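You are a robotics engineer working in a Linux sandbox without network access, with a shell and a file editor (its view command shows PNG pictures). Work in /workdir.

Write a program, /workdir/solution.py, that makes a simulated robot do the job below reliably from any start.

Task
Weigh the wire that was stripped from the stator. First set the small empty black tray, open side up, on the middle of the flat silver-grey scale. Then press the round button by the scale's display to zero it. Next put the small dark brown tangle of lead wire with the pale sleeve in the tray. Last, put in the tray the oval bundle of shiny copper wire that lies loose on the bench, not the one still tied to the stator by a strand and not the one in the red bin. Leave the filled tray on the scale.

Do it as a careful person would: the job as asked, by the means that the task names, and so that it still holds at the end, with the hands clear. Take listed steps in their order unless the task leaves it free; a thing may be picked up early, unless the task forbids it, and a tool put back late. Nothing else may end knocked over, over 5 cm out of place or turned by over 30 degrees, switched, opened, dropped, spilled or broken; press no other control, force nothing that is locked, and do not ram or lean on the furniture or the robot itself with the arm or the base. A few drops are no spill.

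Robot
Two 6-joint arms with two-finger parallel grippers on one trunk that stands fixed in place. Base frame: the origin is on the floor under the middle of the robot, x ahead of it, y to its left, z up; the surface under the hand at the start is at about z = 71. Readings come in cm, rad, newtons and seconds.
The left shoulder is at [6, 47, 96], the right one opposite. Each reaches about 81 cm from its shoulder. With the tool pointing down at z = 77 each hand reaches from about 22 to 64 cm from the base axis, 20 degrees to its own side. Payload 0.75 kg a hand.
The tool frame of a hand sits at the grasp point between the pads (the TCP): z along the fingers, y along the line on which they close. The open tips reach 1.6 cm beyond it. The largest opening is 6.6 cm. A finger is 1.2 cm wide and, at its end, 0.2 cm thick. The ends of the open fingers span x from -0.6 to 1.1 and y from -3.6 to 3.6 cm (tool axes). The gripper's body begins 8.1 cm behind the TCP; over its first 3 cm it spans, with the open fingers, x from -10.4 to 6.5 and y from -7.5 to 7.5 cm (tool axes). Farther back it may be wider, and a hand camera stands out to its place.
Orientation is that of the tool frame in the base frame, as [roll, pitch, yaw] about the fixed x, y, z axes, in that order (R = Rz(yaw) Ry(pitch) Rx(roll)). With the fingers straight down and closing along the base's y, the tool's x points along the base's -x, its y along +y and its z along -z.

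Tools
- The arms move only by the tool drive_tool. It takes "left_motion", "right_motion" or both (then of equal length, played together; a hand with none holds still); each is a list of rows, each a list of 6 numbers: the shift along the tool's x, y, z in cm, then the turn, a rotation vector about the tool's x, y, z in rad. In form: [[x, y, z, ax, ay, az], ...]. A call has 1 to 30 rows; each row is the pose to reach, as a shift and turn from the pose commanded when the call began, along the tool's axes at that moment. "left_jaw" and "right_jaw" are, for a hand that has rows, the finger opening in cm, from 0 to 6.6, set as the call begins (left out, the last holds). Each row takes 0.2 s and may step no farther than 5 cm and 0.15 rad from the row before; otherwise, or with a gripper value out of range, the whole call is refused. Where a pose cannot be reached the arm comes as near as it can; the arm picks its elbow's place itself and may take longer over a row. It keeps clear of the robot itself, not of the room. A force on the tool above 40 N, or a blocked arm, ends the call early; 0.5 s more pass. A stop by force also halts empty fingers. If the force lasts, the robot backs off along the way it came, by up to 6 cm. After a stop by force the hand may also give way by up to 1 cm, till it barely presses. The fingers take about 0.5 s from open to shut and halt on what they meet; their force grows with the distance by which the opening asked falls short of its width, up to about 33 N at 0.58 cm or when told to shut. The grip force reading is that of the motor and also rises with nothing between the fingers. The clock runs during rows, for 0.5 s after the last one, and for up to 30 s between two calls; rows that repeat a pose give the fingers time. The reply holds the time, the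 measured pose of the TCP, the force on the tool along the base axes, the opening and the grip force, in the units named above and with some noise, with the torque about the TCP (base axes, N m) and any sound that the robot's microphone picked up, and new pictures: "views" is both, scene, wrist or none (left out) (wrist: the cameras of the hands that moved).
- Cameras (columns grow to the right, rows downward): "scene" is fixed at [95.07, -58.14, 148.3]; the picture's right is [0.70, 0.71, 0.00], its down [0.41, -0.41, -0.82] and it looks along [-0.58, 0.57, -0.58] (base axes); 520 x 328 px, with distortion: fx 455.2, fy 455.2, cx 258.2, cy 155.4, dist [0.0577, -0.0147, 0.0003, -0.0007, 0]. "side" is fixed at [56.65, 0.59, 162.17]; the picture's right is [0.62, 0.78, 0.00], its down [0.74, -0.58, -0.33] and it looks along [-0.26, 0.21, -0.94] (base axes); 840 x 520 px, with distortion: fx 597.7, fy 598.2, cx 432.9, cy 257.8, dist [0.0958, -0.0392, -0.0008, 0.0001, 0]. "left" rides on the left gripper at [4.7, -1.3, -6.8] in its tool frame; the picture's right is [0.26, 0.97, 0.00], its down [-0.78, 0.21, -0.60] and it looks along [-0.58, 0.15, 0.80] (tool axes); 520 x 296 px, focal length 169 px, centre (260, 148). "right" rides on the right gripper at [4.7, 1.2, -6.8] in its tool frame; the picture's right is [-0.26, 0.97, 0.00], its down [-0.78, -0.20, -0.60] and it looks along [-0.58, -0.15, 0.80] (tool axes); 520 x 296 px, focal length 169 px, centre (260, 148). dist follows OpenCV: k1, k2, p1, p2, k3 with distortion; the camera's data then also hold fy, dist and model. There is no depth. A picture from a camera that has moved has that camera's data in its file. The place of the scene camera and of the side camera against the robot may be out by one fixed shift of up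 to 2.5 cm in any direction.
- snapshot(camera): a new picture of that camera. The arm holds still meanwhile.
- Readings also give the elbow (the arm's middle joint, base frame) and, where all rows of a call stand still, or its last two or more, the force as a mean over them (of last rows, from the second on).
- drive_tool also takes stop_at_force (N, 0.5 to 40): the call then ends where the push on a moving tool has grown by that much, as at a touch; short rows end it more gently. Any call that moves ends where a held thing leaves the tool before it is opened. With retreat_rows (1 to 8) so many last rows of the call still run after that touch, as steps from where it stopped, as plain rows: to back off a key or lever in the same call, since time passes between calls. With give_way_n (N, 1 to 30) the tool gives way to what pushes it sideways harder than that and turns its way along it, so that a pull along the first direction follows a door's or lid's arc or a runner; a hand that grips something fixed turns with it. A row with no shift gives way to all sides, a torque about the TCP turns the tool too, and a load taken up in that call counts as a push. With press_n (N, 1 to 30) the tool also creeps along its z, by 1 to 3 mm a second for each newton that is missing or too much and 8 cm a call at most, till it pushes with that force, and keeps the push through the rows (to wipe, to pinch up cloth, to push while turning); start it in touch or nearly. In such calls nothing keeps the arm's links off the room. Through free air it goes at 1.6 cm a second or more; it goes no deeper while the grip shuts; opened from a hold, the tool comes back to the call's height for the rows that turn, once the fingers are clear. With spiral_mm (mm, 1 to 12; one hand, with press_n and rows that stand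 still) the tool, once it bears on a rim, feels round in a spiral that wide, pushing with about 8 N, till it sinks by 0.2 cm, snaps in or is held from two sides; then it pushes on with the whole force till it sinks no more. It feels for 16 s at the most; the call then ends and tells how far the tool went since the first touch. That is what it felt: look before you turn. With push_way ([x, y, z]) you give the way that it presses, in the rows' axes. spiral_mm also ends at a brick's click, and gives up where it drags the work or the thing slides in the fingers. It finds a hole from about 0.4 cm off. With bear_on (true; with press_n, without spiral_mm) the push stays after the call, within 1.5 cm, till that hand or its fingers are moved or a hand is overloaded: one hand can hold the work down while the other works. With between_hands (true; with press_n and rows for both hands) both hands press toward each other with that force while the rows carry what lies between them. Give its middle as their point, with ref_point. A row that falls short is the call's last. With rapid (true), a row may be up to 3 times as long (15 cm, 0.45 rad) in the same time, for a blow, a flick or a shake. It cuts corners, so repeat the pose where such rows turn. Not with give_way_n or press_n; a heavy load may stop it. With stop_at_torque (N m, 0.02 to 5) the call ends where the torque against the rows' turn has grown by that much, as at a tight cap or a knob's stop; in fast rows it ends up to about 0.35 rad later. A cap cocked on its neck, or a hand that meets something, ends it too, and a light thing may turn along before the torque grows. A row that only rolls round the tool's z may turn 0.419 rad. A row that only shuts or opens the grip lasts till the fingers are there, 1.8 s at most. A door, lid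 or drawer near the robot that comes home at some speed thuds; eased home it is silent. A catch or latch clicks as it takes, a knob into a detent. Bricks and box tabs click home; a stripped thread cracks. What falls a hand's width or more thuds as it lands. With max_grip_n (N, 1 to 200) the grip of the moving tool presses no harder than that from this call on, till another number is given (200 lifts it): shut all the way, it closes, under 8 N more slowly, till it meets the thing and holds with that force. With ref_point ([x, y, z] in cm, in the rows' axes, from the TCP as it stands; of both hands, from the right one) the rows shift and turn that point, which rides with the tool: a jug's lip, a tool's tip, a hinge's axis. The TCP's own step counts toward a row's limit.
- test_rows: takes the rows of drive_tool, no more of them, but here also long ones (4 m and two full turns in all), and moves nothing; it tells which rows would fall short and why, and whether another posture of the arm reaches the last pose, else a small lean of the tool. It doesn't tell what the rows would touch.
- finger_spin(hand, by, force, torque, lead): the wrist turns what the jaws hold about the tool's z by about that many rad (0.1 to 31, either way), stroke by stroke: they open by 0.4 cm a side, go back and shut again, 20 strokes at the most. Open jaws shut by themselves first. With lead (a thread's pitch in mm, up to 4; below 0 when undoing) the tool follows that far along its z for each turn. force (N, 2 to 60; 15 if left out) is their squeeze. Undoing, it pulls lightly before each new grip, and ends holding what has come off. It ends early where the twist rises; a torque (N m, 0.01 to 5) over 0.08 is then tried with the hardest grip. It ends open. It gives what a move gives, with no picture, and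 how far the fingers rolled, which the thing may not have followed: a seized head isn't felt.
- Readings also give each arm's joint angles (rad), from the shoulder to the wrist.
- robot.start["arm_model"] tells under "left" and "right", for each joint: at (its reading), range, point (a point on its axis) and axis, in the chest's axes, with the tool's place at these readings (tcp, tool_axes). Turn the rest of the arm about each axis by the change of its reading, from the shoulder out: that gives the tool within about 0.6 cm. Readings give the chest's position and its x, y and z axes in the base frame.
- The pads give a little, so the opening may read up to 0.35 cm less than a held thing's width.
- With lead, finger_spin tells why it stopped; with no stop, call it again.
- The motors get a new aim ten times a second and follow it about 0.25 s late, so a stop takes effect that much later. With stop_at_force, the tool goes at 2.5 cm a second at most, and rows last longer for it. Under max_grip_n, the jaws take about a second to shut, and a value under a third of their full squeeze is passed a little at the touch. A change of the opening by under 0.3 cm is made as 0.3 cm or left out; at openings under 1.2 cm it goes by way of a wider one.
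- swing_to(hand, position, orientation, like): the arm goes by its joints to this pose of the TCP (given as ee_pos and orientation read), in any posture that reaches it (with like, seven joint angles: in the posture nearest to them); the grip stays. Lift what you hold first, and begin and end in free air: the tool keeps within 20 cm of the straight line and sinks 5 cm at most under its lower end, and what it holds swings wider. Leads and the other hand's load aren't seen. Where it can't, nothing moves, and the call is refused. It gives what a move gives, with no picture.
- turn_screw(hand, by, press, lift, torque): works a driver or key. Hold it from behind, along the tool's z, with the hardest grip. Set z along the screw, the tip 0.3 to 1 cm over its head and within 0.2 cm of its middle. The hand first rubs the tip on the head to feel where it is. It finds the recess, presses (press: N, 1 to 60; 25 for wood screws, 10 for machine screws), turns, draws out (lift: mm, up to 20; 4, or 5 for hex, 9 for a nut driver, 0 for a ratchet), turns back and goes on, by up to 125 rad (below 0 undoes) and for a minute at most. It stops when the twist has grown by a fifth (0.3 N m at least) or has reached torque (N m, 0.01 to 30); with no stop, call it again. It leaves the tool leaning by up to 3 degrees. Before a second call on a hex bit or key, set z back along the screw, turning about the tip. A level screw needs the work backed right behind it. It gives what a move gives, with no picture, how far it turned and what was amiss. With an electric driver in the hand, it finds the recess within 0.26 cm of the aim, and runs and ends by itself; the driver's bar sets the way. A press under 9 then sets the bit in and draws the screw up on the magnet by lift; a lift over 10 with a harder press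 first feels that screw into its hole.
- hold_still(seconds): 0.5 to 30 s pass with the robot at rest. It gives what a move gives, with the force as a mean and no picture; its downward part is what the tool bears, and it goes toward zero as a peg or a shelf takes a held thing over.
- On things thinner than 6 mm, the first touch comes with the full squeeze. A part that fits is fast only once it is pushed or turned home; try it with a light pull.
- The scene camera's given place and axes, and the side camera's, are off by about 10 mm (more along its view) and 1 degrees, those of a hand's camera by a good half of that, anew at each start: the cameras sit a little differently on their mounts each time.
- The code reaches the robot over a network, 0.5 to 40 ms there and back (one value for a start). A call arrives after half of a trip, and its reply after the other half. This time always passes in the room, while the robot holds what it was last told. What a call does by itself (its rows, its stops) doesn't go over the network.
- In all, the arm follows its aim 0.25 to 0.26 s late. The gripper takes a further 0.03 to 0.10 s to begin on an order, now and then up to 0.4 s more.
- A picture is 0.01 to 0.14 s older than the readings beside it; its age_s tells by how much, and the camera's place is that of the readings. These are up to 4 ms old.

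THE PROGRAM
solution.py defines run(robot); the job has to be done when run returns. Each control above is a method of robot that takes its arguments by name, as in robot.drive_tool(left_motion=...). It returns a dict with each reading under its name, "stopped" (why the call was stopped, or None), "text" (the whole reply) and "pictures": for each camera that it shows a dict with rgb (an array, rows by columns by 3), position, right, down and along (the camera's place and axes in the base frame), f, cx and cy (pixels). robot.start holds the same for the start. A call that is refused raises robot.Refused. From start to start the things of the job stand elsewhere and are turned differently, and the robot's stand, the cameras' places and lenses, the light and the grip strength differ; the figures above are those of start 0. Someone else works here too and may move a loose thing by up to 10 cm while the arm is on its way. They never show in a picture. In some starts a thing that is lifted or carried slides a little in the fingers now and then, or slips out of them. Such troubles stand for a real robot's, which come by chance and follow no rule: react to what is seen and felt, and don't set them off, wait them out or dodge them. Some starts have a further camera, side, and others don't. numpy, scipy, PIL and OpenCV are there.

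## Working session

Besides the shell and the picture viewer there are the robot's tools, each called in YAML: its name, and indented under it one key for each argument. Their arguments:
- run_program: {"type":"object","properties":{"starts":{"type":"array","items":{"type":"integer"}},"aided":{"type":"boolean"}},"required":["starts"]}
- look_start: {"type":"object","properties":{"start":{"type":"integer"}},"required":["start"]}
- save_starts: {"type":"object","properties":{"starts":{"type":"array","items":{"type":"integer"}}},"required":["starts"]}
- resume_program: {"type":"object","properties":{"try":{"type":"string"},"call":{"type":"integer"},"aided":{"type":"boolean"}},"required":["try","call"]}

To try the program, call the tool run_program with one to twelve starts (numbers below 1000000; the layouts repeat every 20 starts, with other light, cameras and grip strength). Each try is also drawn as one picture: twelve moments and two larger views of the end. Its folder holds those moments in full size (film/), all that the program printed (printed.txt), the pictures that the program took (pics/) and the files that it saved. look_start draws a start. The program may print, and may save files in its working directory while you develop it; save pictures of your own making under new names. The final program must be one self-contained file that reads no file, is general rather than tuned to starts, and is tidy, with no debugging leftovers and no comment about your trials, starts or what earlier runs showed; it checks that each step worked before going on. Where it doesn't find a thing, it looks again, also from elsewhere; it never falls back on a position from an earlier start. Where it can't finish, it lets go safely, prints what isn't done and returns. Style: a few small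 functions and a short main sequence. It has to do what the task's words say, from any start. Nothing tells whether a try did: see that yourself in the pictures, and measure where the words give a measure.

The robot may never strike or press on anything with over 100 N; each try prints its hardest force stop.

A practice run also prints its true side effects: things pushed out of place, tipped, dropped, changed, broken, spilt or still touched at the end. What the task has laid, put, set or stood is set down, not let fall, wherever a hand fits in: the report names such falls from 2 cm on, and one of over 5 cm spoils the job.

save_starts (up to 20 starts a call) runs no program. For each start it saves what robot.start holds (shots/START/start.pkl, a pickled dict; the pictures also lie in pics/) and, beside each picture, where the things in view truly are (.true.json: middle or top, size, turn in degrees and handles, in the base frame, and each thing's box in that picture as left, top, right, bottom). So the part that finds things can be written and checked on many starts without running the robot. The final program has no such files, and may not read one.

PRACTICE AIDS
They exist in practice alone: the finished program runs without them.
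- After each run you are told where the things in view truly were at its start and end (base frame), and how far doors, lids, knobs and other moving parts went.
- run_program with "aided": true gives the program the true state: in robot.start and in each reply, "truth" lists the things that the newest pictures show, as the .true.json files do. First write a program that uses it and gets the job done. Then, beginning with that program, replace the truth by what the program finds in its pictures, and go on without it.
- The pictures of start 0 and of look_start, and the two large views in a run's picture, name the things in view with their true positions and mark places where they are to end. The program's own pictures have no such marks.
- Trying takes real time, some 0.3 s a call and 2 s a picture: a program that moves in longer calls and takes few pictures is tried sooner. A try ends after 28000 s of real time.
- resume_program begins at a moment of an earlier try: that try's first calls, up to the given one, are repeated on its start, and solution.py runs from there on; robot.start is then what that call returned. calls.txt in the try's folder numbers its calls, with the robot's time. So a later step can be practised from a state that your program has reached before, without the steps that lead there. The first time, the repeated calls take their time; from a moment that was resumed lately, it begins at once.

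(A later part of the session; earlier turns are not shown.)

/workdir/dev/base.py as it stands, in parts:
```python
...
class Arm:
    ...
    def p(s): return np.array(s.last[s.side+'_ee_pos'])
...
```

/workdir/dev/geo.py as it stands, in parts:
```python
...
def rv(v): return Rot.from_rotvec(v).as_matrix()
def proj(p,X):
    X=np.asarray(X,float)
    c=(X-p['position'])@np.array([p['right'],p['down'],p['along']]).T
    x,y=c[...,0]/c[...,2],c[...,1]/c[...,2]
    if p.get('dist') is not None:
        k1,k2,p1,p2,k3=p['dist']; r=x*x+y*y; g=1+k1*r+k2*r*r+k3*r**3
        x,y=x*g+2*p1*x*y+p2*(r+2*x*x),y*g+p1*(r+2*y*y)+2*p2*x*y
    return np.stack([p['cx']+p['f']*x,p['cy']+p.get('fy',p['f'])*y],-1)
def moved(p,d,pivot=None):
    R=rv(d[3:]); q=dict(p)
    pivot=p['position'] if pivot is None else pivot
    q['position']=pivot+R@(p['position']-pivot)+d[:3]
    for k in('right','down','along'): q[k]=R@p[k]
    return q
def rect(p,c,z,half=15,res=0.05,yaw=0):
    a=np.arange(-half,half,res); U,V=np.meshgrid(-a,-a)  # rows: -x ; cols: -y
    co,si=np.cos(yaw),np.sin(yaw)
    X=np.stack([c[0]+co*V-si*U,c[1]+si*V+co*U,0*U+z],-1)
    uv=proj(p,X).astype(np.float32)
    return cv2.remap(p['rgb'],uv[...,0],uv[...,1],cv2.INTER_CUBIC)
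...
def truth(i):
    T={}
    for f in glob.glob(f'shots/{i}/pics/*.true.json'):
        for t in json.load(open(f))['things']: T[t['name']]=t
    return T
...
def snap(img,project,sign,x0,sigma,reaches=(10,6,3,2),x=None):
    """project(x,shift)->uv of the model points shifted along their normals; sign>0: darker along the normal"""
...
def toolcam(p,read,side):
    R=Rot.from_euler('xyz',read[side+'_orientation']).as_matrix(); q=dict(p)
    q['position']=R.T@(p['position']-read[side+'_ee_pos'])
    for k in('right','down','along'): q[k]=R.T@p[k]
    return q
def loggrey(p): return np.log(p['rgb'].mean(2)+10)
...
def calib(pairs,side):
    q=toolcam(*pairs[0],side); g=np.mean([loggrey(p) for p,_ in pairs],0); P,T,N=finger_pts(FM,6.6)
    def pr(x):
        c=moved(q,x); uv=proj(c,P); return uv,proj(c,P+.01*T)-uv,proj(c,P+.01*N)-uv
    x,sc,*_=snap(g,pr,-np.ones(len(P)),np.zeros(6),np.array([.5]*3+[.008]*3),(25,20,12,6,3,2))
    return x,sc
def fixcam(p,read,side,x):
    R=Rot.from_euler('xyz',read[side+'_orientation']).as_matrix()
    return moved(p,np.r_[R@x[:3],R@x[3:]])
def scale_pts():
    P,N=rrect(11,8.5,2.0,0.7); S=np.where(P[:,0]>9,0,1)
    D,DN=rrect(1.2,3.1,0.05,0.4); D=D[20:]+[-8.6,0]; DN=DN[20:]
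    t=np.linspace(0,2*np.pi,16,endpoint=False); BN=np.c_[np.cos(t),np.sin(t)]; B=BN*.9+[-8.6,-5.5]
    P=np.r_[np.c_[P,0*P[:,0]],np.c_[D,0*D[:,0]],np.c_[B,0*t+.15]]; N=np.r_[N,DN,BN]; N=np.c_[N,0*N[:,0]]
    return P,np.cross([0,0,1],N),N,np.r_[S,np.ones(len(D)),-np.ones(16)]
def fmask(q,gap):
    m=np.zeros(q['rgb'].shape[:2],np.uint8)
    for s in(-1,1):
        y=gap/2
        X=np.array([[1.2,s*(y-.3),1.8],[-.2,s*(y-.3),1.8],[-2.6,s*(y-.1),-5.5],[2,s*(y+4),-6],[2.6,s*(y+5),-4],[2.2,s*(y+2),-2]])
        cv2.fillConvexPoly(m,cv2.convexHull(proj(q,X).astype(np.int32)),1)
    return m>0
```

```bash
cd /workdir; cat > dev/a7.py <<'E'
import sys; sys.path.insert(0,'dev')
from geo import *
P,T,N,S=scale_pts(); ims=[]
for i,cam in [(0,'side'),(2,'scene'),(18,'scene'),(13,'side'),(5,'left'),(17,'left'),(12,'side'),(16,'side')]:
    s=pickle.load(open(f'shots/{i}/start.pkl','rb')); Tr=truth(i); p=s['pictures'][cam]
    sc=np.array(Tr['scrap scale']['centre'])+[0,0,.9]; st=np.array(Tr['nearly stripped stator']['centre'])
    g=loggrey(p)
    if cam=='left': g[fmask(toolcam(p,s,cam),6.6)]=np.nan
    def pr(x):
        q=moved(p,x); uv=proj(q,P+sc); return uv,proj(q,P+sc+.01*T)-uv,proj(q,P+sc+.01*N)-uv
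    x,sco,*_=snap(g,pr,S,np.zeros(6),np.array([2]*3+[.015 if cam!='left' else .07]*3),(20,14,10,6,4,2,2)); q=moved(p,x); print(sco,x)
    c=proj(q,st); k=np.linalg.norm(q['position']-st)/p['f']; h=13/k; z=390/(2*h)
    im=cv2.warpAffine(p['rgb'],np.array([[z,0,195-z*c[0]],[0,z,195-z*c[1]]]),(390,390),flags=cv2.INTER_CUBIC)
    R=rv([0,0,np.radians(-53)])
    for w,(a,b,ch),col in [(2.6,(9.1,8.05,4),(255,0,0)),(-2.6,(9.1,8.05,4),(255,0,0)),(3.8,(8.45,7.5,3.7),(0,0,255)),(-3.8,(8.45,7.5,3.7),(0,0,255))]:
        O=np.array([[a,b-ch],[a-ch,b],[ch-a,b],[-a,b-ch],[-a,ch-b],[ch-a,-b],[a-ch,-b],[a,ch-b]])
        X=np.c_[O[:,0],np.full(8,w),O[:,1]]@R.T+st
        cv2.polylines(im,[((proj(q,X)-c)*z+195).astype(np.int32)],True,col,1)
    ims.append(im)
cv2.imwrite('dev/v.png',np.vstack([np.hstack(ims[:4]),np.hstack(ims[4:])])[:,:,::-1])
E
python3 dev/a7.py
```

```text
0.9702380952380952 [-0.31480185 -2.18405187 -0.58341241  0.01386938  0.00446618 -0.00592625]
0.9761904761904762 [ 0.52615773  0.55438494 -0.76113479  0.00945057 -0.00352881  0.01101196]
0.9821428571428571 [-0.31092554  1.05674518 -1.51765496  0.0111826  -0.00942266 -0.00531526]
0.9702380952380952 [-1.95715451 -0.18244579 -1.31159828  0.00438802 -0.01717802  0.00450342]
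0.9782608695652174 [-2.01937186  0.32502354 -0.49868423 -0.00698399  0.0080612   0.00345339]
1.0 [ 0.17024402 -0.15781731  1.33285861  0.00237727  0.02198057  0.06168949]
0.9821428571428571 [-2.71168533  3.02840961 -1.72492278 -0.00764792 -0.03129964  0.00423254]
0.9523809523809523 [-2.93777284e-01 -1.11339756e+00 -1.63878367e-01 -7.96192841e-04
  4.75396519e-03  6.62677490e-04]
```

View /workdir/dev/v.png

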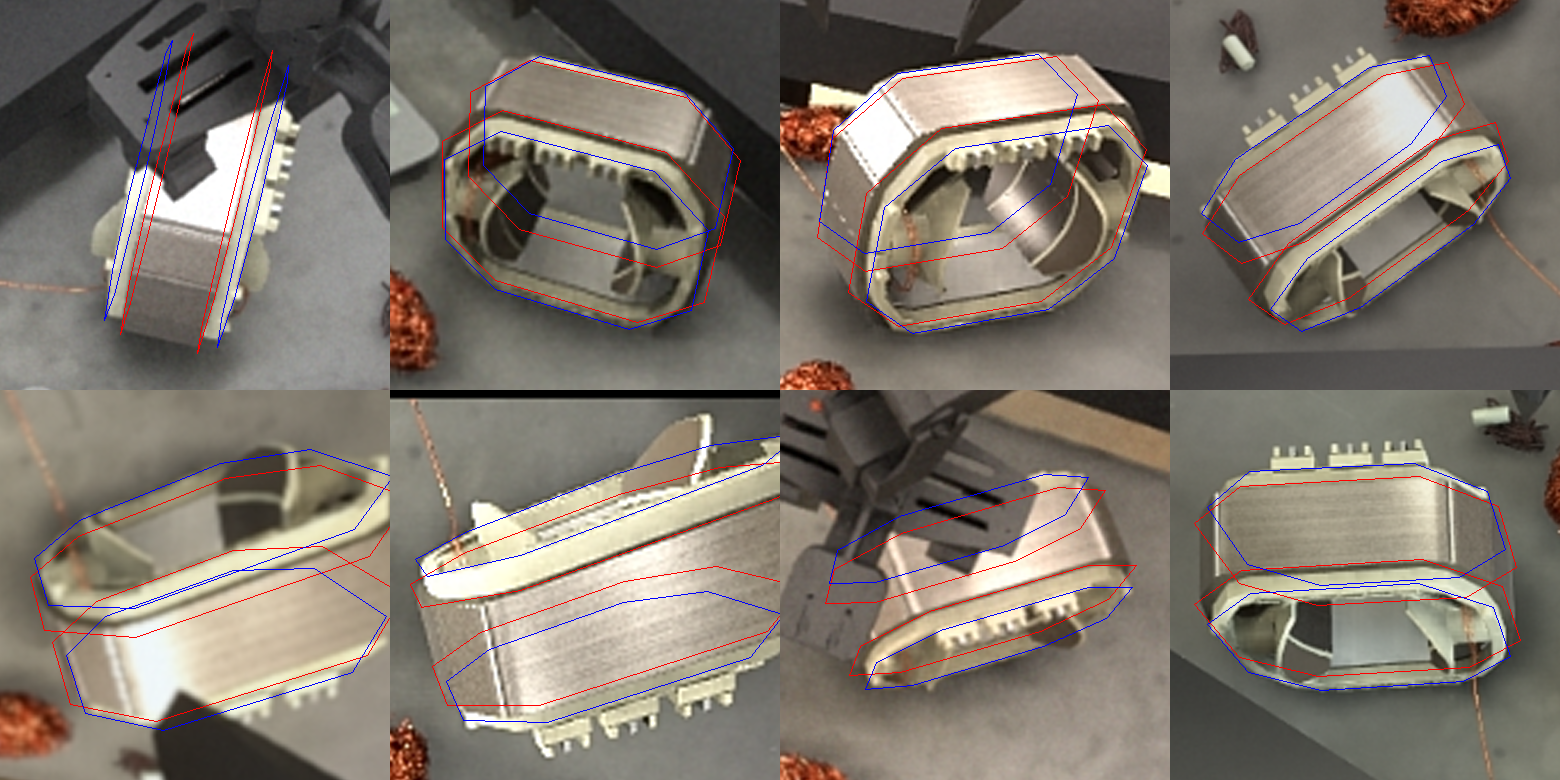

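save_starts:
  starts: [100,101,102,103,104,105,106,107,108,109,110,111,112,113,114,115,116,117,118,119]

```text
shots/100: start.pkl, pics/000_scene.true.json, pics/000_right.true.json, pics/000_left.true.json, pics/000_side.true.json
shots/101: start.pkl, pics/000_scene.true.json, pics/000_right.true.json, pics/000_left.true.json, pics/000_side.true.json
shots/102: start.pkl, pics/000_scene.true.json, pics/000_right.true.json, pics/000_left.true.json, pics/000_side.true.json
shots/103: start.pkl, pics/000_scene.true.json, pics/000_right.true.json, pics/000_left.true.json, pics/000_side.true.json
shots/104: start.pkl, pics/000_scene.true.json, pics/000_right.true.json, pics/000_left.true.json, pics/000_side.true.json
shots/105: start.pkl, pics/000_scene.true.json, pics/000_right.true.json, pics/000_left.true.json, pics/000_side.true.json
shots/106: start.pkl, pics/000_scene.true.json, pics/000_right.true.json, pics/000_left.true.json, pics/000_side.true.json
shots/107: start.pkl, pics/000_scene.true.json, pics/000_right.true.json, pics/000_left.true.json, pics/000_side.true.json
shots/108: start.pkl, pics/000_scene.true.json, pics/000_right.true.json, pics/000_left.true.json, pics/000_side.true.json
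shots/109: start.pkl, pics/000_scene.true.json, pics/000_right.true.json, pics/000_left.true.json, pics/000_side.true.json
shots/110: start.pkl, pics/000_scene.true.json, pics/000_right.true.json, pics/000_left.true.json, pics/000_side.true.json
shots/111: start.pkl, pics/000_scene.true.json, pics/000_right.true.json, pics/000_left.true.json, pics/000_side.true.json
shots/112: start.pkl, pics/000_scene.true.json, pics/000_right.true.json, pics/000_left.true.json, pics/000_side.true.json
shots/113: start.pkl, pics/000_scene.true.json, pics/000_right.true.json, pics/000_left.true.json, pics/000_side.true.json
shots/114: start.pkl, pics/000_scene.true.json, pics/000_right.true.json, pics/000_left.true.json, pics/000_side.true.json
shots/115: start.pkl, pics/000_scene.true.json, pics/000_right.true.json, pics/000_left.true.json, pics/000_side.true.json
shots/116: start.pkl, pics/000_scene.true.json, pics/000_right.true.json, pics/000_left.true.json, pics/000_side.true.json
shots/117: start.pkl, pics/000_scene.true.json, pics/000_right.true.json, pics/000_left.true.json, pics/000_side.true.json
shots/118: start.pkl, pics/000_scene.true.json, pics/000_right.true.json, pics/000_left.true.json, pics/000_side.true.json
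shots/119: start.pkl, pics/000_scene.true.json, pics/000_right.true.json, pics/000_left.true.json, pics/000_side.true.json
```

save_starts:
  starts: [5020,5021,5022,5023,5024,5025,5026,5027,5028,5029,5030,5031,5032,5033,5034,5035,5036,5037,5038,5039]

```text
shots/5020: start.pkl, pics/000_scene.true.json, pics/000_right.true.json, pics/000_left.true.json, pics/000_side.true.json
shots/5021: start.pkl, pics/000_scene.true.json, pics/000_right.true.json, pics/000_left.true.json, pics/000_side.true.json
shots/5022: start.pkl, pics/000_scene.true.json, pics/000_right.true.json, pics/000_left.true.json, pics/000_side.true.json
shots/5023: start.pkl, pics/000_scene.true.json, pics/000_right.true.json, pics/000_left.true.json, pics/000_side.true.json
shots/5024: start.pkl, pics/000_scene.true.json, pics/000_right.true.json, pics/000_left.true.json, pics/000_side.true.json
shots/5025: start.pkl, pics/000_scene.true.json, pics/000_right.true.json, pics/000_left.true.json, pics/000_side.true.json
shots/5026: start.pkl, pics/000_scene.true.json, pics/000_right.true.json, pics/000_left.true.json, pics/000_side.true.json
shots/5027: start.pkl, pics/000_scene.true.json, pics/000_right.true.json, pics/000_left.true.json, pics/000_side.true.json
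shots/5028: start.pkl, pics/000_scene.true.json, pics/000_right.true.json, pics/000_left.true.json, pics/000_side.true.json
shots/5029: start.pkl, pics/000_scene.true.json, pics/000_right.true.json, pics/000_left.true.json, pics/000_side.true.json
shots/5030: start.pkl, pics/000_scene.true.json, pics/000_right.true.json, pics/000_left.true.json, pics/000_side.true.json
shots/5031: start.pkl, pics/000_scene.true.json, pics/000_right.true.json, pics/000_left.true.json, pics/000_side.true.json
shots/5032: start.pkl, pics/000_scene.true.json, pics/000_right.true.json, pics/000_left.true.json, pics/000_side.true.json
shots/5033: start.pkl, pics/000_scene.true.json, pics/000_right.true.json, pics/000_left.true.json, pics/000_side.true.json
shots/5034: start.pkl, pics/000_scene.true.json, pics/000_right.true.json, pics/000_left.true.json, pics/000_side.true.json
shots/5035: start.pkl, pics/000_scene.true.json, pics/000_right.true.json, pics/000_left.true.json, pics/000_side.true.json
shots/5036: start.pkl, pics/000_scene.true.json, pics/000_right.true.json, pics/000_left.true.json, pics/000_side.true.json
shots/5037: start.pkl, pics/000_scene.true.json, pics/000_right.true.json, pics/000_left.true.json, pics/000_side.true.json
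shots/5038: start.pkl, pics/000_scene.true.json, pics/000_right.true.json, pics/000_left.true.json, pics/000_side.true.json
shots/5039: start.pkl, pics/000_scene.true.json, pics/000_right.true.json, pics/000_left.true.json, pics/000_side.true.json
```

```bash
cd /workdir; cat > dev/a8.py <<'E'
import sys; sys.path.insert(0,'dev')
from geo import *
np.set_printoptions(precision=2,suppress=True,linewidth=200)
P,T,N,S=scale_pts(); ims=[]
L=pickle.load(open('runs/002_start1/log.pkl','rb')); sc=np.array([46,8,72.8]); side='right'
pairs=[(r['pictures'][side],r['read']) for r in L[1:] if side in r['pictures']]
cal,s=calib(pairs,side); print(cal,s)
def reg(p,read,x0=np.zeros(6)):
    c=fixcam(p,read,side,cal); tcp=np.array(read[side+'_ee_pos'])
    g=loggrey(c); g[fmask(toolcam(c,read,side),6.6)]=np.nan
    def pr(x):
        q=moved(c,x,tcp); uv=proj(q,P+sc); return uv,proj(q,P+sc+.01*T)-uv,proj(q,P+sc+.01*N)-uv
    x,s,*_=snap(g,pr,S,x0,np.array([.7]*3+[.07]*3),(20,14,10,6,4,2,2)); print(x[:3],np.degrees(x[3:]),s); return x
x=reg(*pairs[8])
for k in (3,4,7):
    p,read=pairs[k]; q=moved(fixcam(p,read,side,cal),x,np.array(read[side+'_ee_pos']))
    im=rect(q,(41.1,-13.6),74,8.7,0.0335,np.radians(169)).copy()
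    for a in np.arange(-8,8.1,.5):
        u=int((8.7-a)/.0335); l=14 if a==round(a) else 7
        cv2.line(im,(u,250),(u,250+l),(255,0,0)); cv2.line(im,(250,u),(250+l,u),(255,0,0))
    ims.append(im)
row=np.hstack(ims); ims=[]
for i,cam in [(0,'side'),(2,'scene'),(18,'scene')]:
    s=pickle.load(open(f'shots/{i}/start.pkl','rb')); Tr=truth(i); p=s['pictures'][cam]; sc=np.array(Tr['scrap scale']['centre'])+[0,0,.9]
    def pr(x):
        q=moved(p,x); uv=proj(q,P+sc); return uv,proj(q,P+sc+.01*T)-uv,proj(q,P+sc+.01*N)-uv
    x,sco,*_=snap(loggrey(p),pr,S,np.zeros(6),np.array([2]*3+[.015]*3),(20,14,10,6,4,2,2)); q=moved(p,x)
    im=(255*(p['rgb']/255)**.6).astype(np.uint8)
    for X,Z,col in[(18,83.4,(255,0,0)),(18,78.4,(0,255,0))]:
        for y in range(-60,70,4): cv2.circle(im,tuple(proj(q,[X,y,Z]).astype(int)),1,col,-1)
    ims.append(cv2.resize(im,(520,325)))
cv2.imwrite('dev/v.png',np.vstack([row,np.hstack(ims)])[:,:,::-1])
E
python3 dev/a8.py
```

```text
[-0.09 -0.17 -0.26  0.    0.    0.  ] 1.0
[-0.13  0.3   0.09] [-0.85 -1.48 -0.49] 1.0
```

View /workdir/dev/v.png

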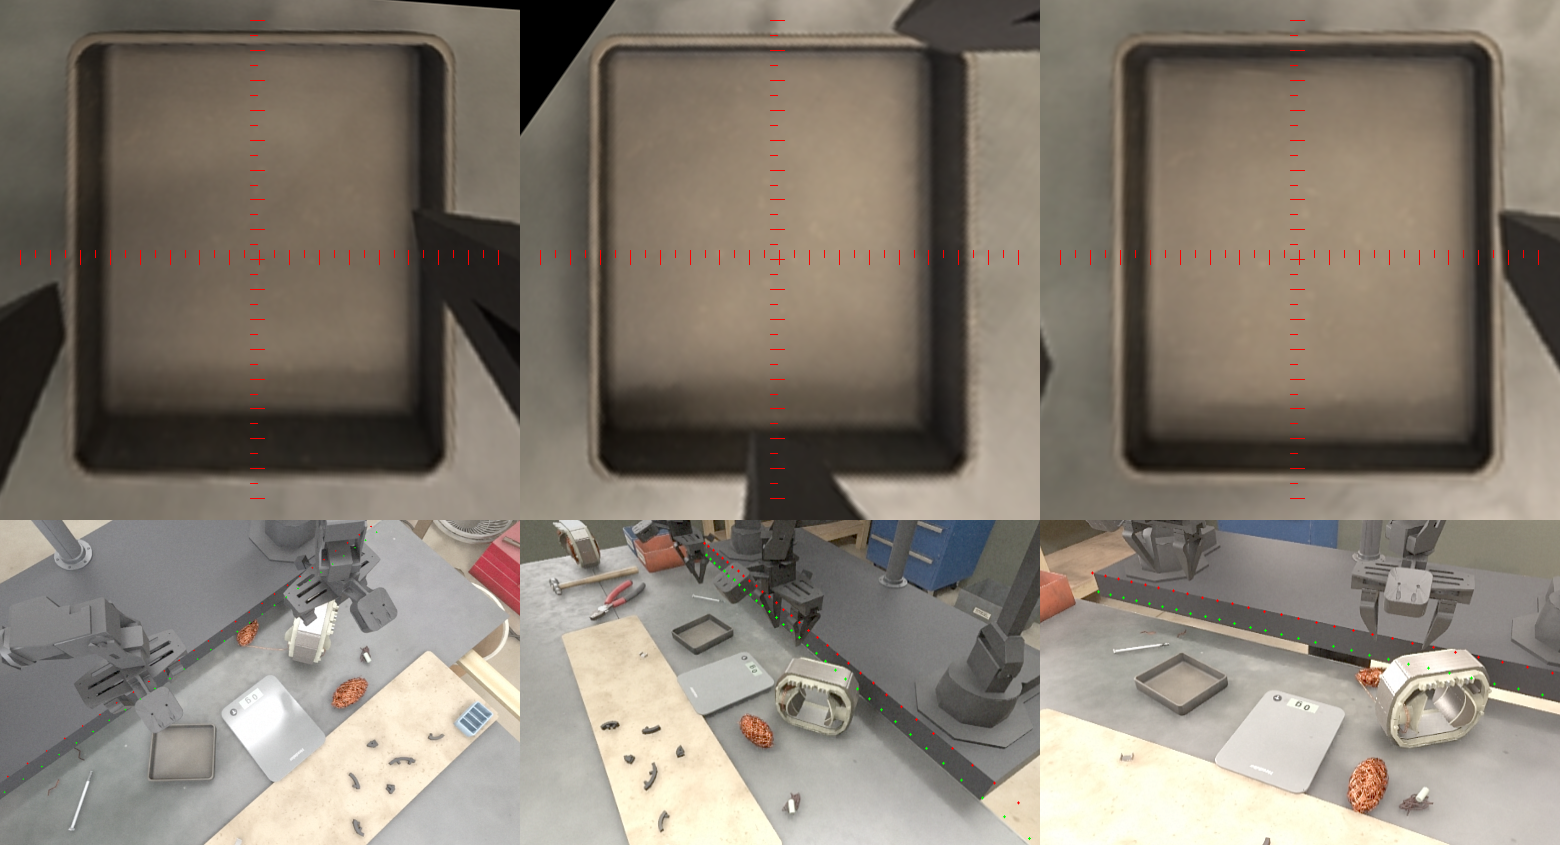

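```bash
cd /workdir; cat > dev/p1_vision.py <<'E'
"""Weigh the stripped wire: tray onto the scale, zero it, then the lead tangle and the copper bundle into the tray.

Lengths are cm and angles rad. A pose is (x, y, z, yaw), with z at the thing's foot. All places are kept in one
frame that is fixed to the scale; every camera and both hands are calibrated against the scale's outline.
"""
import copy
import itertools

import cv2
import numpy as np
from scipy import ndimage
from scipy.optimize import least_squares
from scipy.spatial import ConvexHull
from scipy.spatial.transform import Rotation

BENCH = 71.0
DECK = BENCH + 1.8
UP = np.array([0.0, 0.0, 1.0])
PAN = np.array([1.8, 0.0, 0.0])  # middle of the weighing area; the scale's x points away from its display
DISPLAY = np.array([-8.6, 0.0, 0.0])
BUTTON = np.array([-8.6, -5.5, 0.25])
TRAY = np.array([7.5, 6.5, 3.0])  # half length, half width, height
WALL = 0.38

# Mixes of log red, green and blue.
GREY = np.array([1, 1, 1], np.float32) / 3
CREAM = np.array([-1, 2, -1], np.float32)
RED = np.array([1, -1, 0], np.float32)
WARM = np.array([1, 0, -1], np.float32)


# ---------------------------------------------------------------- geometry

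def turn(vector):
    return cv2.Rodrigues(np.array(vector, float))[0]


def turn_between(start, end):
    return Rotation.from_matrix(end @ start.T).as_rotvec()


def placed(points, pose):
    """Carry points from a thing's own frame to where the thing stands."""
    return np.asarray(points) @ turn(UP * pose[3]).T + pose[:3]


def apart(a, b):
    return np.hypot(a[0] - b[0], a[1] - b[1])


def outline(half_x, half_y, radius, step, middle=(0, 0, 0)):
    """Points and outward normals round a level rectangle with rounded corners."""
    x, y = half_x - radius, half_y - radius
    spots = [(s * x, t, s, 0) for s in (1, -1) for t in np.arange(step / 2 - y, y, step)]
    spots += [(t, s * y, 0, s) for s in (1, -1) for t in np.arange(step / 2 - x, x, step)]
    for angle in (np.arange(12) + 0.5) * np.pi / 6 if radius else ():
        c, s = np.cos(angle), np.sin(angle)
        spots.append((np.sign(c) * x, np.sign(s) * y, c, s))
    core, normals = (np.pad(part, ((0, 0), (0, 1))) for part in np.hsplit(np.array(spots), 2))
    return core + radius * normals + middle, normals


# ---------------------------------------------------------------- pictures

class View:
    """A picture in log colours, with its camera. Hidden pixels are NaN."""

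    def __init__(self, picture):
        self.eye = np.array(picture["position"], float)
        self.axes = np.array([picture[key] for key in ("right", "down", "along")], float)
        self.focal = np.array([picture["f"], picture.get("fy", picture["f"])])
        self.centre = np.array([picture["cx"], picture["cy"]])
        self.dist = picture.get("dist", np.zeros(5))
        self.colour = np.log(picture["rgb"].astype(np.float32) + 10)

    def moved(self, rotation, old, new):
        """The same picture, its camera turned about the point `old`, which is then shifted to `new`."""
        view = copy.copy(self)
        view.eye, view.axes = rotation @ (self.eye - old) + new, self.axes @ rotation.T
        return view

    def pixels(self, points):
        local = (points - self.eye) @ self.axes.T
        flat = local[..., :2] / np.maximum(local[..., 2:], 0.1)
        square = np.minimum((flat ** 2).sum(-1, keepdims=True), 2)
        return flat * (1 + self.dist[0] * square + self.dist[1] * square ** 2) * self.focal + self.centre

    def read(self, pixels):
        return cv2.remap(self.colour, pixels.astype(np.float32), None, cv2.INTER_LINEAR, borderValue=(np.nan,) * 3)

    def hide(self, points):
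        corners = cv2.convexHull(self.pixels(points).astype(np.int32))
        cv2.fillConvexPoly(self.colour, corners, (np.nan,) * 3)

    def plan(self, middle, z, reach, cell):
        """The level plane at height z as seen from straight above, and the place of each of its cells."""
        steps = np.arange(-round(reach / cell), round(reach / cell) + 1) * cell
        grid = np.stack(np.broadcast_arrays(middle[0] + steps[:, None], middle[1] + steps, z), -1)
        return self.read(self.pixels(grid)), grid


def search(views, tests, middle, reach, yaws, cell=0.4):
    """The pose that best passes the tests, and its score from -1 to 1.

    A test is (points, others, mix): in that mix of colours, each point is to be higher than its partner.
    """
    size, margin = 2 * round(reach / cell) + 1, round(15 / cell)
    layers = [[[view.plan(middle, middle[2] + side[0, 2], reach + margin * cell, cell)[0] @ mix for side in sides]
               for view in views] for *sides, mix in tests]
    best = (None, -1)
    for yaw in yaws:
        total = np.zeros((size, size), np.float32)
        for (*sides, _), plans in zip(tests, layers):
            high, low = (np.rint((side @ turn(UP * yaw).T)[:, :2] / cell).astype(int) + margin for side in sides)
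            for (i, j), (k, m), (first, second) in [(*pair, plan) for pair in zip(high, low) for plan in plans]:
                step = first[i:i + size, j:j + size] - second[k:k + size, m:m + size]
                total += np.clip(cv2.patchNaNs(step, 0), -1, 1)
        total /= len(views) * sum(len(test[0]) for test in tests)
        if total.max() > best[1]:
            shift = (np.array(np.unravel_index(total.argmax(), total.shape)) - size // 2) * cell
            best = (np.array([*(middle[:2] + shift), middle[2], yaw]), total.max())
    return best


def snap(view, edges, pivot, spread, reaches=(6, 4, 2, 2)):
    """Shift and turn the camera about the pivot till a model's edges lie on those of the picture.

    edges is (points, tangents, sides): side 1 is darker to the right of the tangent, -1 to its left, 0 either.
    Returns the shift and turn, and the share of the edges that fit.
    """
    points, tangents, sides = edges
    change, spread = np.zeros(6), np.array(spread)

    def seen(change, points=points):
        return view.moved(turn(change[3:]), pivot, pivot + change[:3]).pixels(points)

    for reach in reaches:
        start = seen(change)
        across = (seen(change, points + 0.01 * tangents) - start) @ [[0, 1], [-1, 0]]
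        across /= np.linalg.norm(across, axis=1, keepdims=True) + 1e-9
        steps = np.arange(-reach - 1, reach + 1.1, 0.25)
        profile = view.read(start[:, None] + steps[:, None] * across[:, None]) @ GREY
        drop, steps = np.nan_to_num(profile[:, :-8] - profile[:, 8:]), steps[4:-4]
        drop = np.where(sides[:, None], drop * sides[:, None], abs(drop))
        peak = np.argmax(drop * (1 - 0.4 * (steps / reach) ** 2), axis=1)
        visible = np.isfinite(profile).all(axis=1)
        weight = np.clip(drop[np.arange(len(peak)), peak] / 0.1, 0, 1) * visible * (abs(steps[peak]) < reach)

        def misses(change):
            return ((seen(change) - start) * across).sum(axis=1) - steps[peak]

        change = least_squares(lambda c: np.r_[weight * misses(c) / (0.15 * reach + 0.2), c / spread],
                               change, loss="cauchy", x_scale=spread).x
    return change, np.sum((abs(misses(change)) < 1) & (weight > 0.3)) / max(visible.sum(), 0.3 * len(points))


# ---------------------------------------------------------------- finding things

def scale_edges(scale):
    parts = outline(11, 8.5, 2, 0.7), outline(1.2, 3.1, 0, 0.4, DISPLAY), outline(0.9, 0.9, 0.9, 1, BUTTON - 0.1 * UP)
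    points, normals = (np.vstack(part) for part in zip(*parts))
    sides = np.concatenate([np.where(parts[0][0][:, 0] > 9, 0, 1), np.ones(len(parts[1][0])), -np.ones(12)])
    return placed(points, scale), np.cross(UP, normals) @ turn(UP * scale[3]).T, sides


def find_scale(view, middle, reach, yaws):
    rim, out = outline(11, 8.5, 2, 1.5)
    rim, out = rim[rim[:, 0] < 9], out[rim[:, 0] < 9]
    panel, beside = outline(1.2, 3.1, 0, 1.2, DISPLAY)
    knob, around = outline(0.9, 0.9, 0.9, 1, BUTTON)
    tests = [(rim - 0.8 * out, rim + 0.8 * out, GREY * 8), (panel - 0.5 * beside, panel + 0.7 * beside, CREAM * 15),
             (knob + 0.7 * around, knob - 0.4 * around, GREY * 5)]
    return search([view], tests, np.array([*middle[:2], DECK]), reach, yaws)


def tray_edges(tray, eye):
    """The top edge of each wall's dark face: the inner or the outer one, whichever is turned to the camera."""
    points, normals = outline(TRAY[0], TRAY[1], 1.2, 0.5, UP * TRAY[2])
    points, normals = placed(points, tray), normals @ turn(UP * tray[3]).T
    outer = ((eye - points) * normals).sum(axis=1) > 0
    return points - WALL * normals * ~outer[:, None], np.cross(UP, normals), np.where(outer, 1, -1)


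def find_tray(view, middle, reach):
    wall, out = outline(TRAY[0] - 0.35, TRAY[1] - 0.35, 1, 1.5, UP * 1.5)
    tests = [(wall + 2.4 * out, wall, GREY * 2), (wall - 2.4 * out, wall, GREY * 2)]
    tray, score = search([view], tests, middle, reach, np.radians(np.arange(0, 180, 4)))
    change, share = snap(view, tray_edges(tray, view.eye), tray[:3] + UP * TRAY[2], [1, 1, 0.6, 0.03, 0.03, 0.1])
    return tray - [change[0], change[1], 0, change[5]], score, share


def find_stator(views, middle, reach):
    """Cream winding frames run along both sides of the steel core's top and of its sloping shoulders."""
    tests = []
    for spots, z in (np.arange(-4.5, 5, 1.5), 16.1), ((-6.2, 6.2), 15.0), ((-7.8, 7.8), 13.4):
        frame = np.array([(x, y, z) for x in spots for y in (-3.3, 3.3)])
        tests += [(frame * [0.96, 1, 0.97], frame * [1, share, 1], CREAM * 8) for share in (0.1, 0.5)]
        tests += [(frame * [0.96, 1, 0.97], frame * [1, 2.2, 0.97], CREAM * 8)]
    return search(views, tests, np.array([*middle[:2], BENCH]), reach, np.radians(np.arange(0, 180, 5)))
E
cat > dev/t_common.py <<'E'
import sys,pickle,json,glob,time; sys.path.insert(0,'dev')
from p1_vision import *
np.set_printoptions(precision=2,suppress=True,linewidth=200)
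STARTS=list(range(20))+list(range(100,120))+list(range(5020,5040))
def load(i):
    s=pickle.load(open(f'shots/{i}/start.pkl','rb')); T={}
    for j in (i,i%20,i%20+100,i%20+5020):
      for f in glob.glob(f'shots/{j}/pics/*.true.json'):
        for t in json.load(open(f))['things']: T.setdefault(t['name'],t)
    def pose(n,z,dy=0): return np.array([*T[n]['centre'][:2],z,np.radians(T[n]['yaw']+dy)])
    return s,dict(scale=pose('scrap scale',DECK,90),tray=pose('small tray',71),tangle=pose('lead wire tangle',71),bundle=pose('finished copper bundle',71),stator=pose('nearly stripped stator',71))
def wrap(a,p=np.pi): return (a+p/2)%p-p/2
def registered(s,T,cam):
    v=View(s['pictures'][cam]); c,sh=snap(v,scale_edges(T['scale']),v.eye,[2,2,2,.015,.015,.015],(20,14,10,6,4,2,2))
    return v.moved(turn(c[3:]),v.eye,v.eye+c[:3]),sh
E
cat > dev/t1.py <<'E'
from t_common import *
for cam in('scene','side'):
  out=[]
  for i in STARTS:
    s,T=load(i); v=View(s['pictures'][cam]); t0=time.time()
    p,sc=find_scale(v,np.array([42,5]),25,np.radians(np.arange(0,360,6)))
    c,sh=snap(v,scale_edges(p),p[:3],[1,1,1.5,.015,.015,.1]); t1=time.time()
    v,_=registered(s,T,cam)
    q,sc2,sh2=find_tray(v,np.array([40,-15,71.]),25); t2=time.time()
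    r,sc3=find_stator([v],np.array([32,28,71.]),22); t3=time.time()
    o=[apart(p,T['scale']),np.degrees(wrap(p[3]-c[5]-T['scale'][3],2*np.pi)),sc,sh,apart(q,T['tray']),np.degrees(wrap(q[3]-T['tray'][3])),sc2,sh2,apart(r,T['stator']),np.degrees(wrap(r[3]-T['stator'][3])),sc3]
    out.append(o)
    if o[0]>5 or abs(o[1])>3 or o[4]>1.5 or abs(o[5])>4 or o[8]>2 or abs(o[9])>10: print(cam,i,np.array(o))
  out=np.array(out); print(cam,t1-t0,t2-t1,t3-t2); print(np.percentile(np.abs(out),[0,10,50,90,100],axis=0))
E
python3 dev/t1.py
```

```text
scene 3 [ 2.51  0.22  1.    0.99  0.25 -0.33  0.93  1.    9.13 23.    0.56]
scene 4 [ 3.94  0.37  0.99  0.97  4.56 -0.52  0.85  0.92 16.58 38.    0.56]
scene 5 [ 0.72 -0.42  0.79  0.78  0.3   0.45  0.82  1.    3.78  8.    0.82]
scene 8 [ 1.81 -0.16  0.99  0.98  0.33  0.52  0.93  1.    7.29 18.    0.6 ]
scene 9 [ 2.86 -0.11  0.91  0.97  5.97  1.15  0.83  0.98  7.57 -7.    0.49]
scene 11 [ 0.63 -0.7   0.88  0.88  1.54 -0.64  0.79  0.99  1.51 -2.    0.62]
scene 12 [ 4.08 -1.23  0.95  0.97  0.62  0.38  0.65  0.99  5.06  3.    0.74]
scene 13 [ 3.4  -0.3   0.99  0.99  0.38 -0.12  0.97  1.    7.72 28.    0.58]
scene 14 [ 1.81 -0.12  0.98  0.97  0.65 -0.21  0.79  0.97  5.6  13.    0.71]
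scene 16 [ 1.84 -0.13  1.    0.98  0.12  0.37  0.86  0.99  7.15 23.    0.62]
scene 17 [ 2.97 -1.04  0.97  0.96  0.6   6.4   0.8   0.79  0.7   3.    0.66]
scene 18 [ 4.12  0.32  0.96  0.97  0.34 -0.51  0.98  0.99  7.14 18.    0.62]
scene 102 [ 2.01 -1.53  0.99  0.92  1.93  3.99  0.68  0.93  5.5  -2.    0.8 ]
scene 103 [  5.    -3.78   0.85   0.84   0.53  -0.57   0.9    0.99  12.49 -22.     0.74]
scene 107 [ 0.2  -1.21  0.97  0.99  0.39 -0.09  0.95  0.99  3.75 13.    0.66]
scene 108 [ 3.81 -1.12  0.92  0.94  1.42 88.79  0.56  0.86  0.36 -2.    0.69]
scene 109 [ 3.05 -1.4   0.97  0.97  0.5   0.21  0.74  0.99  2.91  3.    0.84]
scene 112 [ 1.7  -0.1   0.94  0.98  0.3   0.48  0.65  0.92  6.75  3.    0.76]
scene 113 [ 2.41  0.7   0.97  0.97  3.66 -0.76  0.73  0.76  1.2  -7.    0.71]
scene 118 [ 1.08 -0.59  0.99  0.99  0.26 -0.1   0.84  1.   11.95 23.    0.52]
scene 5020 [ 1.97  0.39  1.    0.98  8.17 11.26  0.72  0.76  1.1   3.    0.62]
scene 5026 [ 3.26  1.5   0.97  0.97  0.28  0.32  0.99  0.98  2.83 -2.    0.53]
scene 5029 [  1.97  -1.07   1.     0.96   0.41   0.47   0.83   1.    19.09 -32.     0.39]
scene 5033 [ 3.98 -0.11  0.94  0.96  6.49  0.09  0.79  0.76  1.3  -2.    0.79]
scene 5035 [ 0.82 -0.24  0.98  0.98  0.13 -0.24  0.73  1.    5.48 53.    0.54]
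scene 5037 [ 1.4  -0.29  0.99  0.99  0.36  0.22  0.89  1.    3.19  8.    0.74]
scene 5038 [ 0.82 -0.09  0.95  0.97  1.03 -0.48  0.82  1.    2.56  3.    0.77]
scene 0.19242358207702637 0.22205162048339844 0.16150641441345215
[[ 0.2   0.03  0.71  0.78  0.08  0.02  0.56  0.76  0.1   2.    0.39]
 [ 0.72  0.11  0.89  0.87  0.15  0.06  0.7   0.92  0.49  2.    0.54]
 [ 2.01  0.4   0.97  0.97  0.31  0.34  0.85  0.99  1.22  3.    0.64]
 [ 3.82  1.24  1.    0.99  1.58  0.9   0.97  1.    7.59 23.    0.77]
 [ 5.    3.78  1.    1.    8.17 88.79  0.99  1.   19.09 53.    0.84]]
side 0 [ 1.    0.37  0.8   0.97  0.11  0.34  0.7   0.93  2.62 -2.    0.64]
side 1 [  1.84  -0.44   0.95   0.99   0.16   0.74   0.8    1.    23.52 -37.     0.44]
side 3 [35.21 92.05  0.59  0.45  0.08 -0.21  0.71  1.    0.54 -2.    0.72]
side 6 [ 2.01  0.48  0.96  0.97 10.11 72.19  0.56  0.66  0.1  -2.    0.64]
side 8 [ 1.81  0.68  0.72  0.78  0.08  0.55  0.96  0.99  4.61 -7.    0.43]
side 9 [  0.2    0.06   0.73   0.85   1.04 -89.88   0.65   0.61   0.92   3.     0.66]
side 12 [  3.12  -0.25   0.96   0.98   0.05   0.81   0.74   1.    20.81 -37.     0.51]
side 15 [  2.34  -0.69   0.84   0.83   0.14  -0.05   0.52   0.77  13.43 -32.     0.49]
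side 17 [ 1.22 -0.78  0.74  0.78  0.12  0.4   0.87  0.94 12.8  48.    0.41]
side 18 [ 1.61 -0.33  0.93  0.99 29.18 14.09  0.42  0.52  0.64 -2.    0.72]
side 102 [  2.51  -0.07   0.92   0.96  13.55 -11.57   0.45   0.76   2.39  -2.     0.57]
side 105 [ 0.6  -0.11  0.95  0.97  0.16  0.46  0.53  1.   10.34 -2.    0.6 ]
side 106 [33.74 90.24  0.55  0.51  2.06 -1.59  0.5   0.67  4.43  3.    0.56]
side 107 [ 0.6  -0.28  0.87  0.9   0.07 -0.22  0.56  0.8   6.48 -2.    0.45]
side 108 [  2.42   0.4    0.97   0.99   0.21   0.9    0.66   1.    19.01 -22.     0.4 ]
side 110 [ 1.41 -0.4   0.96  0.92  0.59 -4.65  0.56  0.61  0.22  3.    0.59]
side 116 [1.61 0.34 0.96 0.9  0.75 0.95 0.46 0.67 6.8  3.   0.43]
side 117 [ 1.   -0.74  0.78  0.69  1.24  1.46  0.55  0.88 18.4  58.    0.41]
side 118 [  1.61  -0.48   0.9    0.95  12.99 -75.85   0.48   0.76   0.98  -2.     0.76]
side 5023 [  1.    -0.26   0.79   0.69   0.14  -0.17   0.73   0.88  20.34 -37.     0.42]
side 5024 [  1.26   0.32   0.84   0.85   0.1    0.55   0.83   0.88  15.15 -52.     0.41]
side 5025 [  2.24  -0.11   0.86   0.97   0.08   0.39   0.68   0.81  12.66 -32.     0.47]
side 5026 [ 0.72 -0.09  0.87  0.97  0.19  0.44  0.67  0.94 15.85 -7.    0.41]
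side 5028 [ 1.52  0.21  0.92  0.91  0.15  0.51  0.66  0.86  5.68 -7.    0.45]
side 5030 [ 0.28 -0.1   0.97  0.98  0.17 -0.15  0.8   0.92 14.45 13.    0.33]
side 5031 [24.24 52.58  0.6   0.29  0.17 -0.03  0.77  0.95  1.22 -2.    0.71]
side 5032 [ 2.   -0.19  0.97  0.96  0.02  0.6   0.5   0.85  2.5  -2.    0.68]
side 5034 [  1.52   0.02   0.93   0.92   1.43 -89.74   0.54   0.53   0.54  -2.     0.78]
side 5036 [  0.82  -0.78   0.83   0.85   0.22   0.86   0.53   0.66   3.75 -12.     0.53]
side 5039 [  1.    -0.02   0.69   0.79   2.73 -89.15   0.64   0.64  13.4   -2.     0.4 ]
side 0.1918020248413086 0.2558426856994629 0.1686687469482422
[[ 0.2   0.01  0.55  0.29  0.02  0.01  0.42  0.52  0.1   2.    0.33]
 [ 0.55  0.06  0.74  0.78  0.06  0.12  0.5   0.66  0.41  2.    0.41]
 [ 1.45  0.31  0.95  0.96  0.15  0.4   0.7   0.89  1.03  3.    0.6 ]
 [ 2.54  0.7   1.    0.99  1.5  11.82  0.89  1.   15.22 32.5   0.73]
 [35.21 92.05  1.    1.   29.18 89.88  0.97  1.   23.52 58.    0.84]]
```

```bash
cd /workdir; cat >> dev/t_common.py <<'E'
def registered(s,T,cam):
    v=View(s['pictures'][cam])
    p,sc=find_scale(v,T['scale'],6,T['scale'][3]+np.radians(np.arange(-9,10,3)))
    v=v.moved(turn(UP*(T['scale'][3]-p[3])),p[:3],T['scale'][:3])
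    c,sh=snap(v,scale_edges(T['scale']),T['scale'][:3],[1,1,1.5,.015,.015,.05] if cam in('scene','side') else [1,1,1,.06,.06,.05],(8,6,4,2,2))
    return v.moved(turn(c[3:]),T['scale'][:3],T['scale'][:3]+c[:3]),sh
def show(p): return np.clip(np.exp(np.nan_to_num(p))-10,0,255).astype(np.uint8)
def grey(a,k): return np.repeat(np.clip(128+np.nan_to_num(a)*k,0,255).astype(np.uint8)[...,None],3,2)
def sheet(ims,n,name='dev/v.png'):
    ims=list(ims)
    while len(ims)%n: ims.append(ims[0]*0)
    cv2.imwrite(name,np.vstack([np.hstack(ims[i:i+n]) for i in range(0,len(ims),n)])[:,:,::-1])
E
cat > dev/t2.py <<'E'
from t_common import *
ims=[]
for i in [3,4,8,13,16,18,103,118]:
    s,T=load(i); v,_=registered(s,T,'scene')
    p,g=v.plan(T['stator']+[4,0,0,0],80,19,0.2); ims+= [show(p),grey(p@CREAM,400)]
for i in [3,4,8,13,16,18,103,118]:
    s,T=load(i); v,_=registered(s,T,'scene' if i%2 else 'left')
    p,g=v.plan(T['tangle'],72.2,9.5,0.1); ims+= [show(p),grey(p@CREAM,400)]
sheet(ims,8)
E
python3 dev/t2.py
```

```text
(no output)
```

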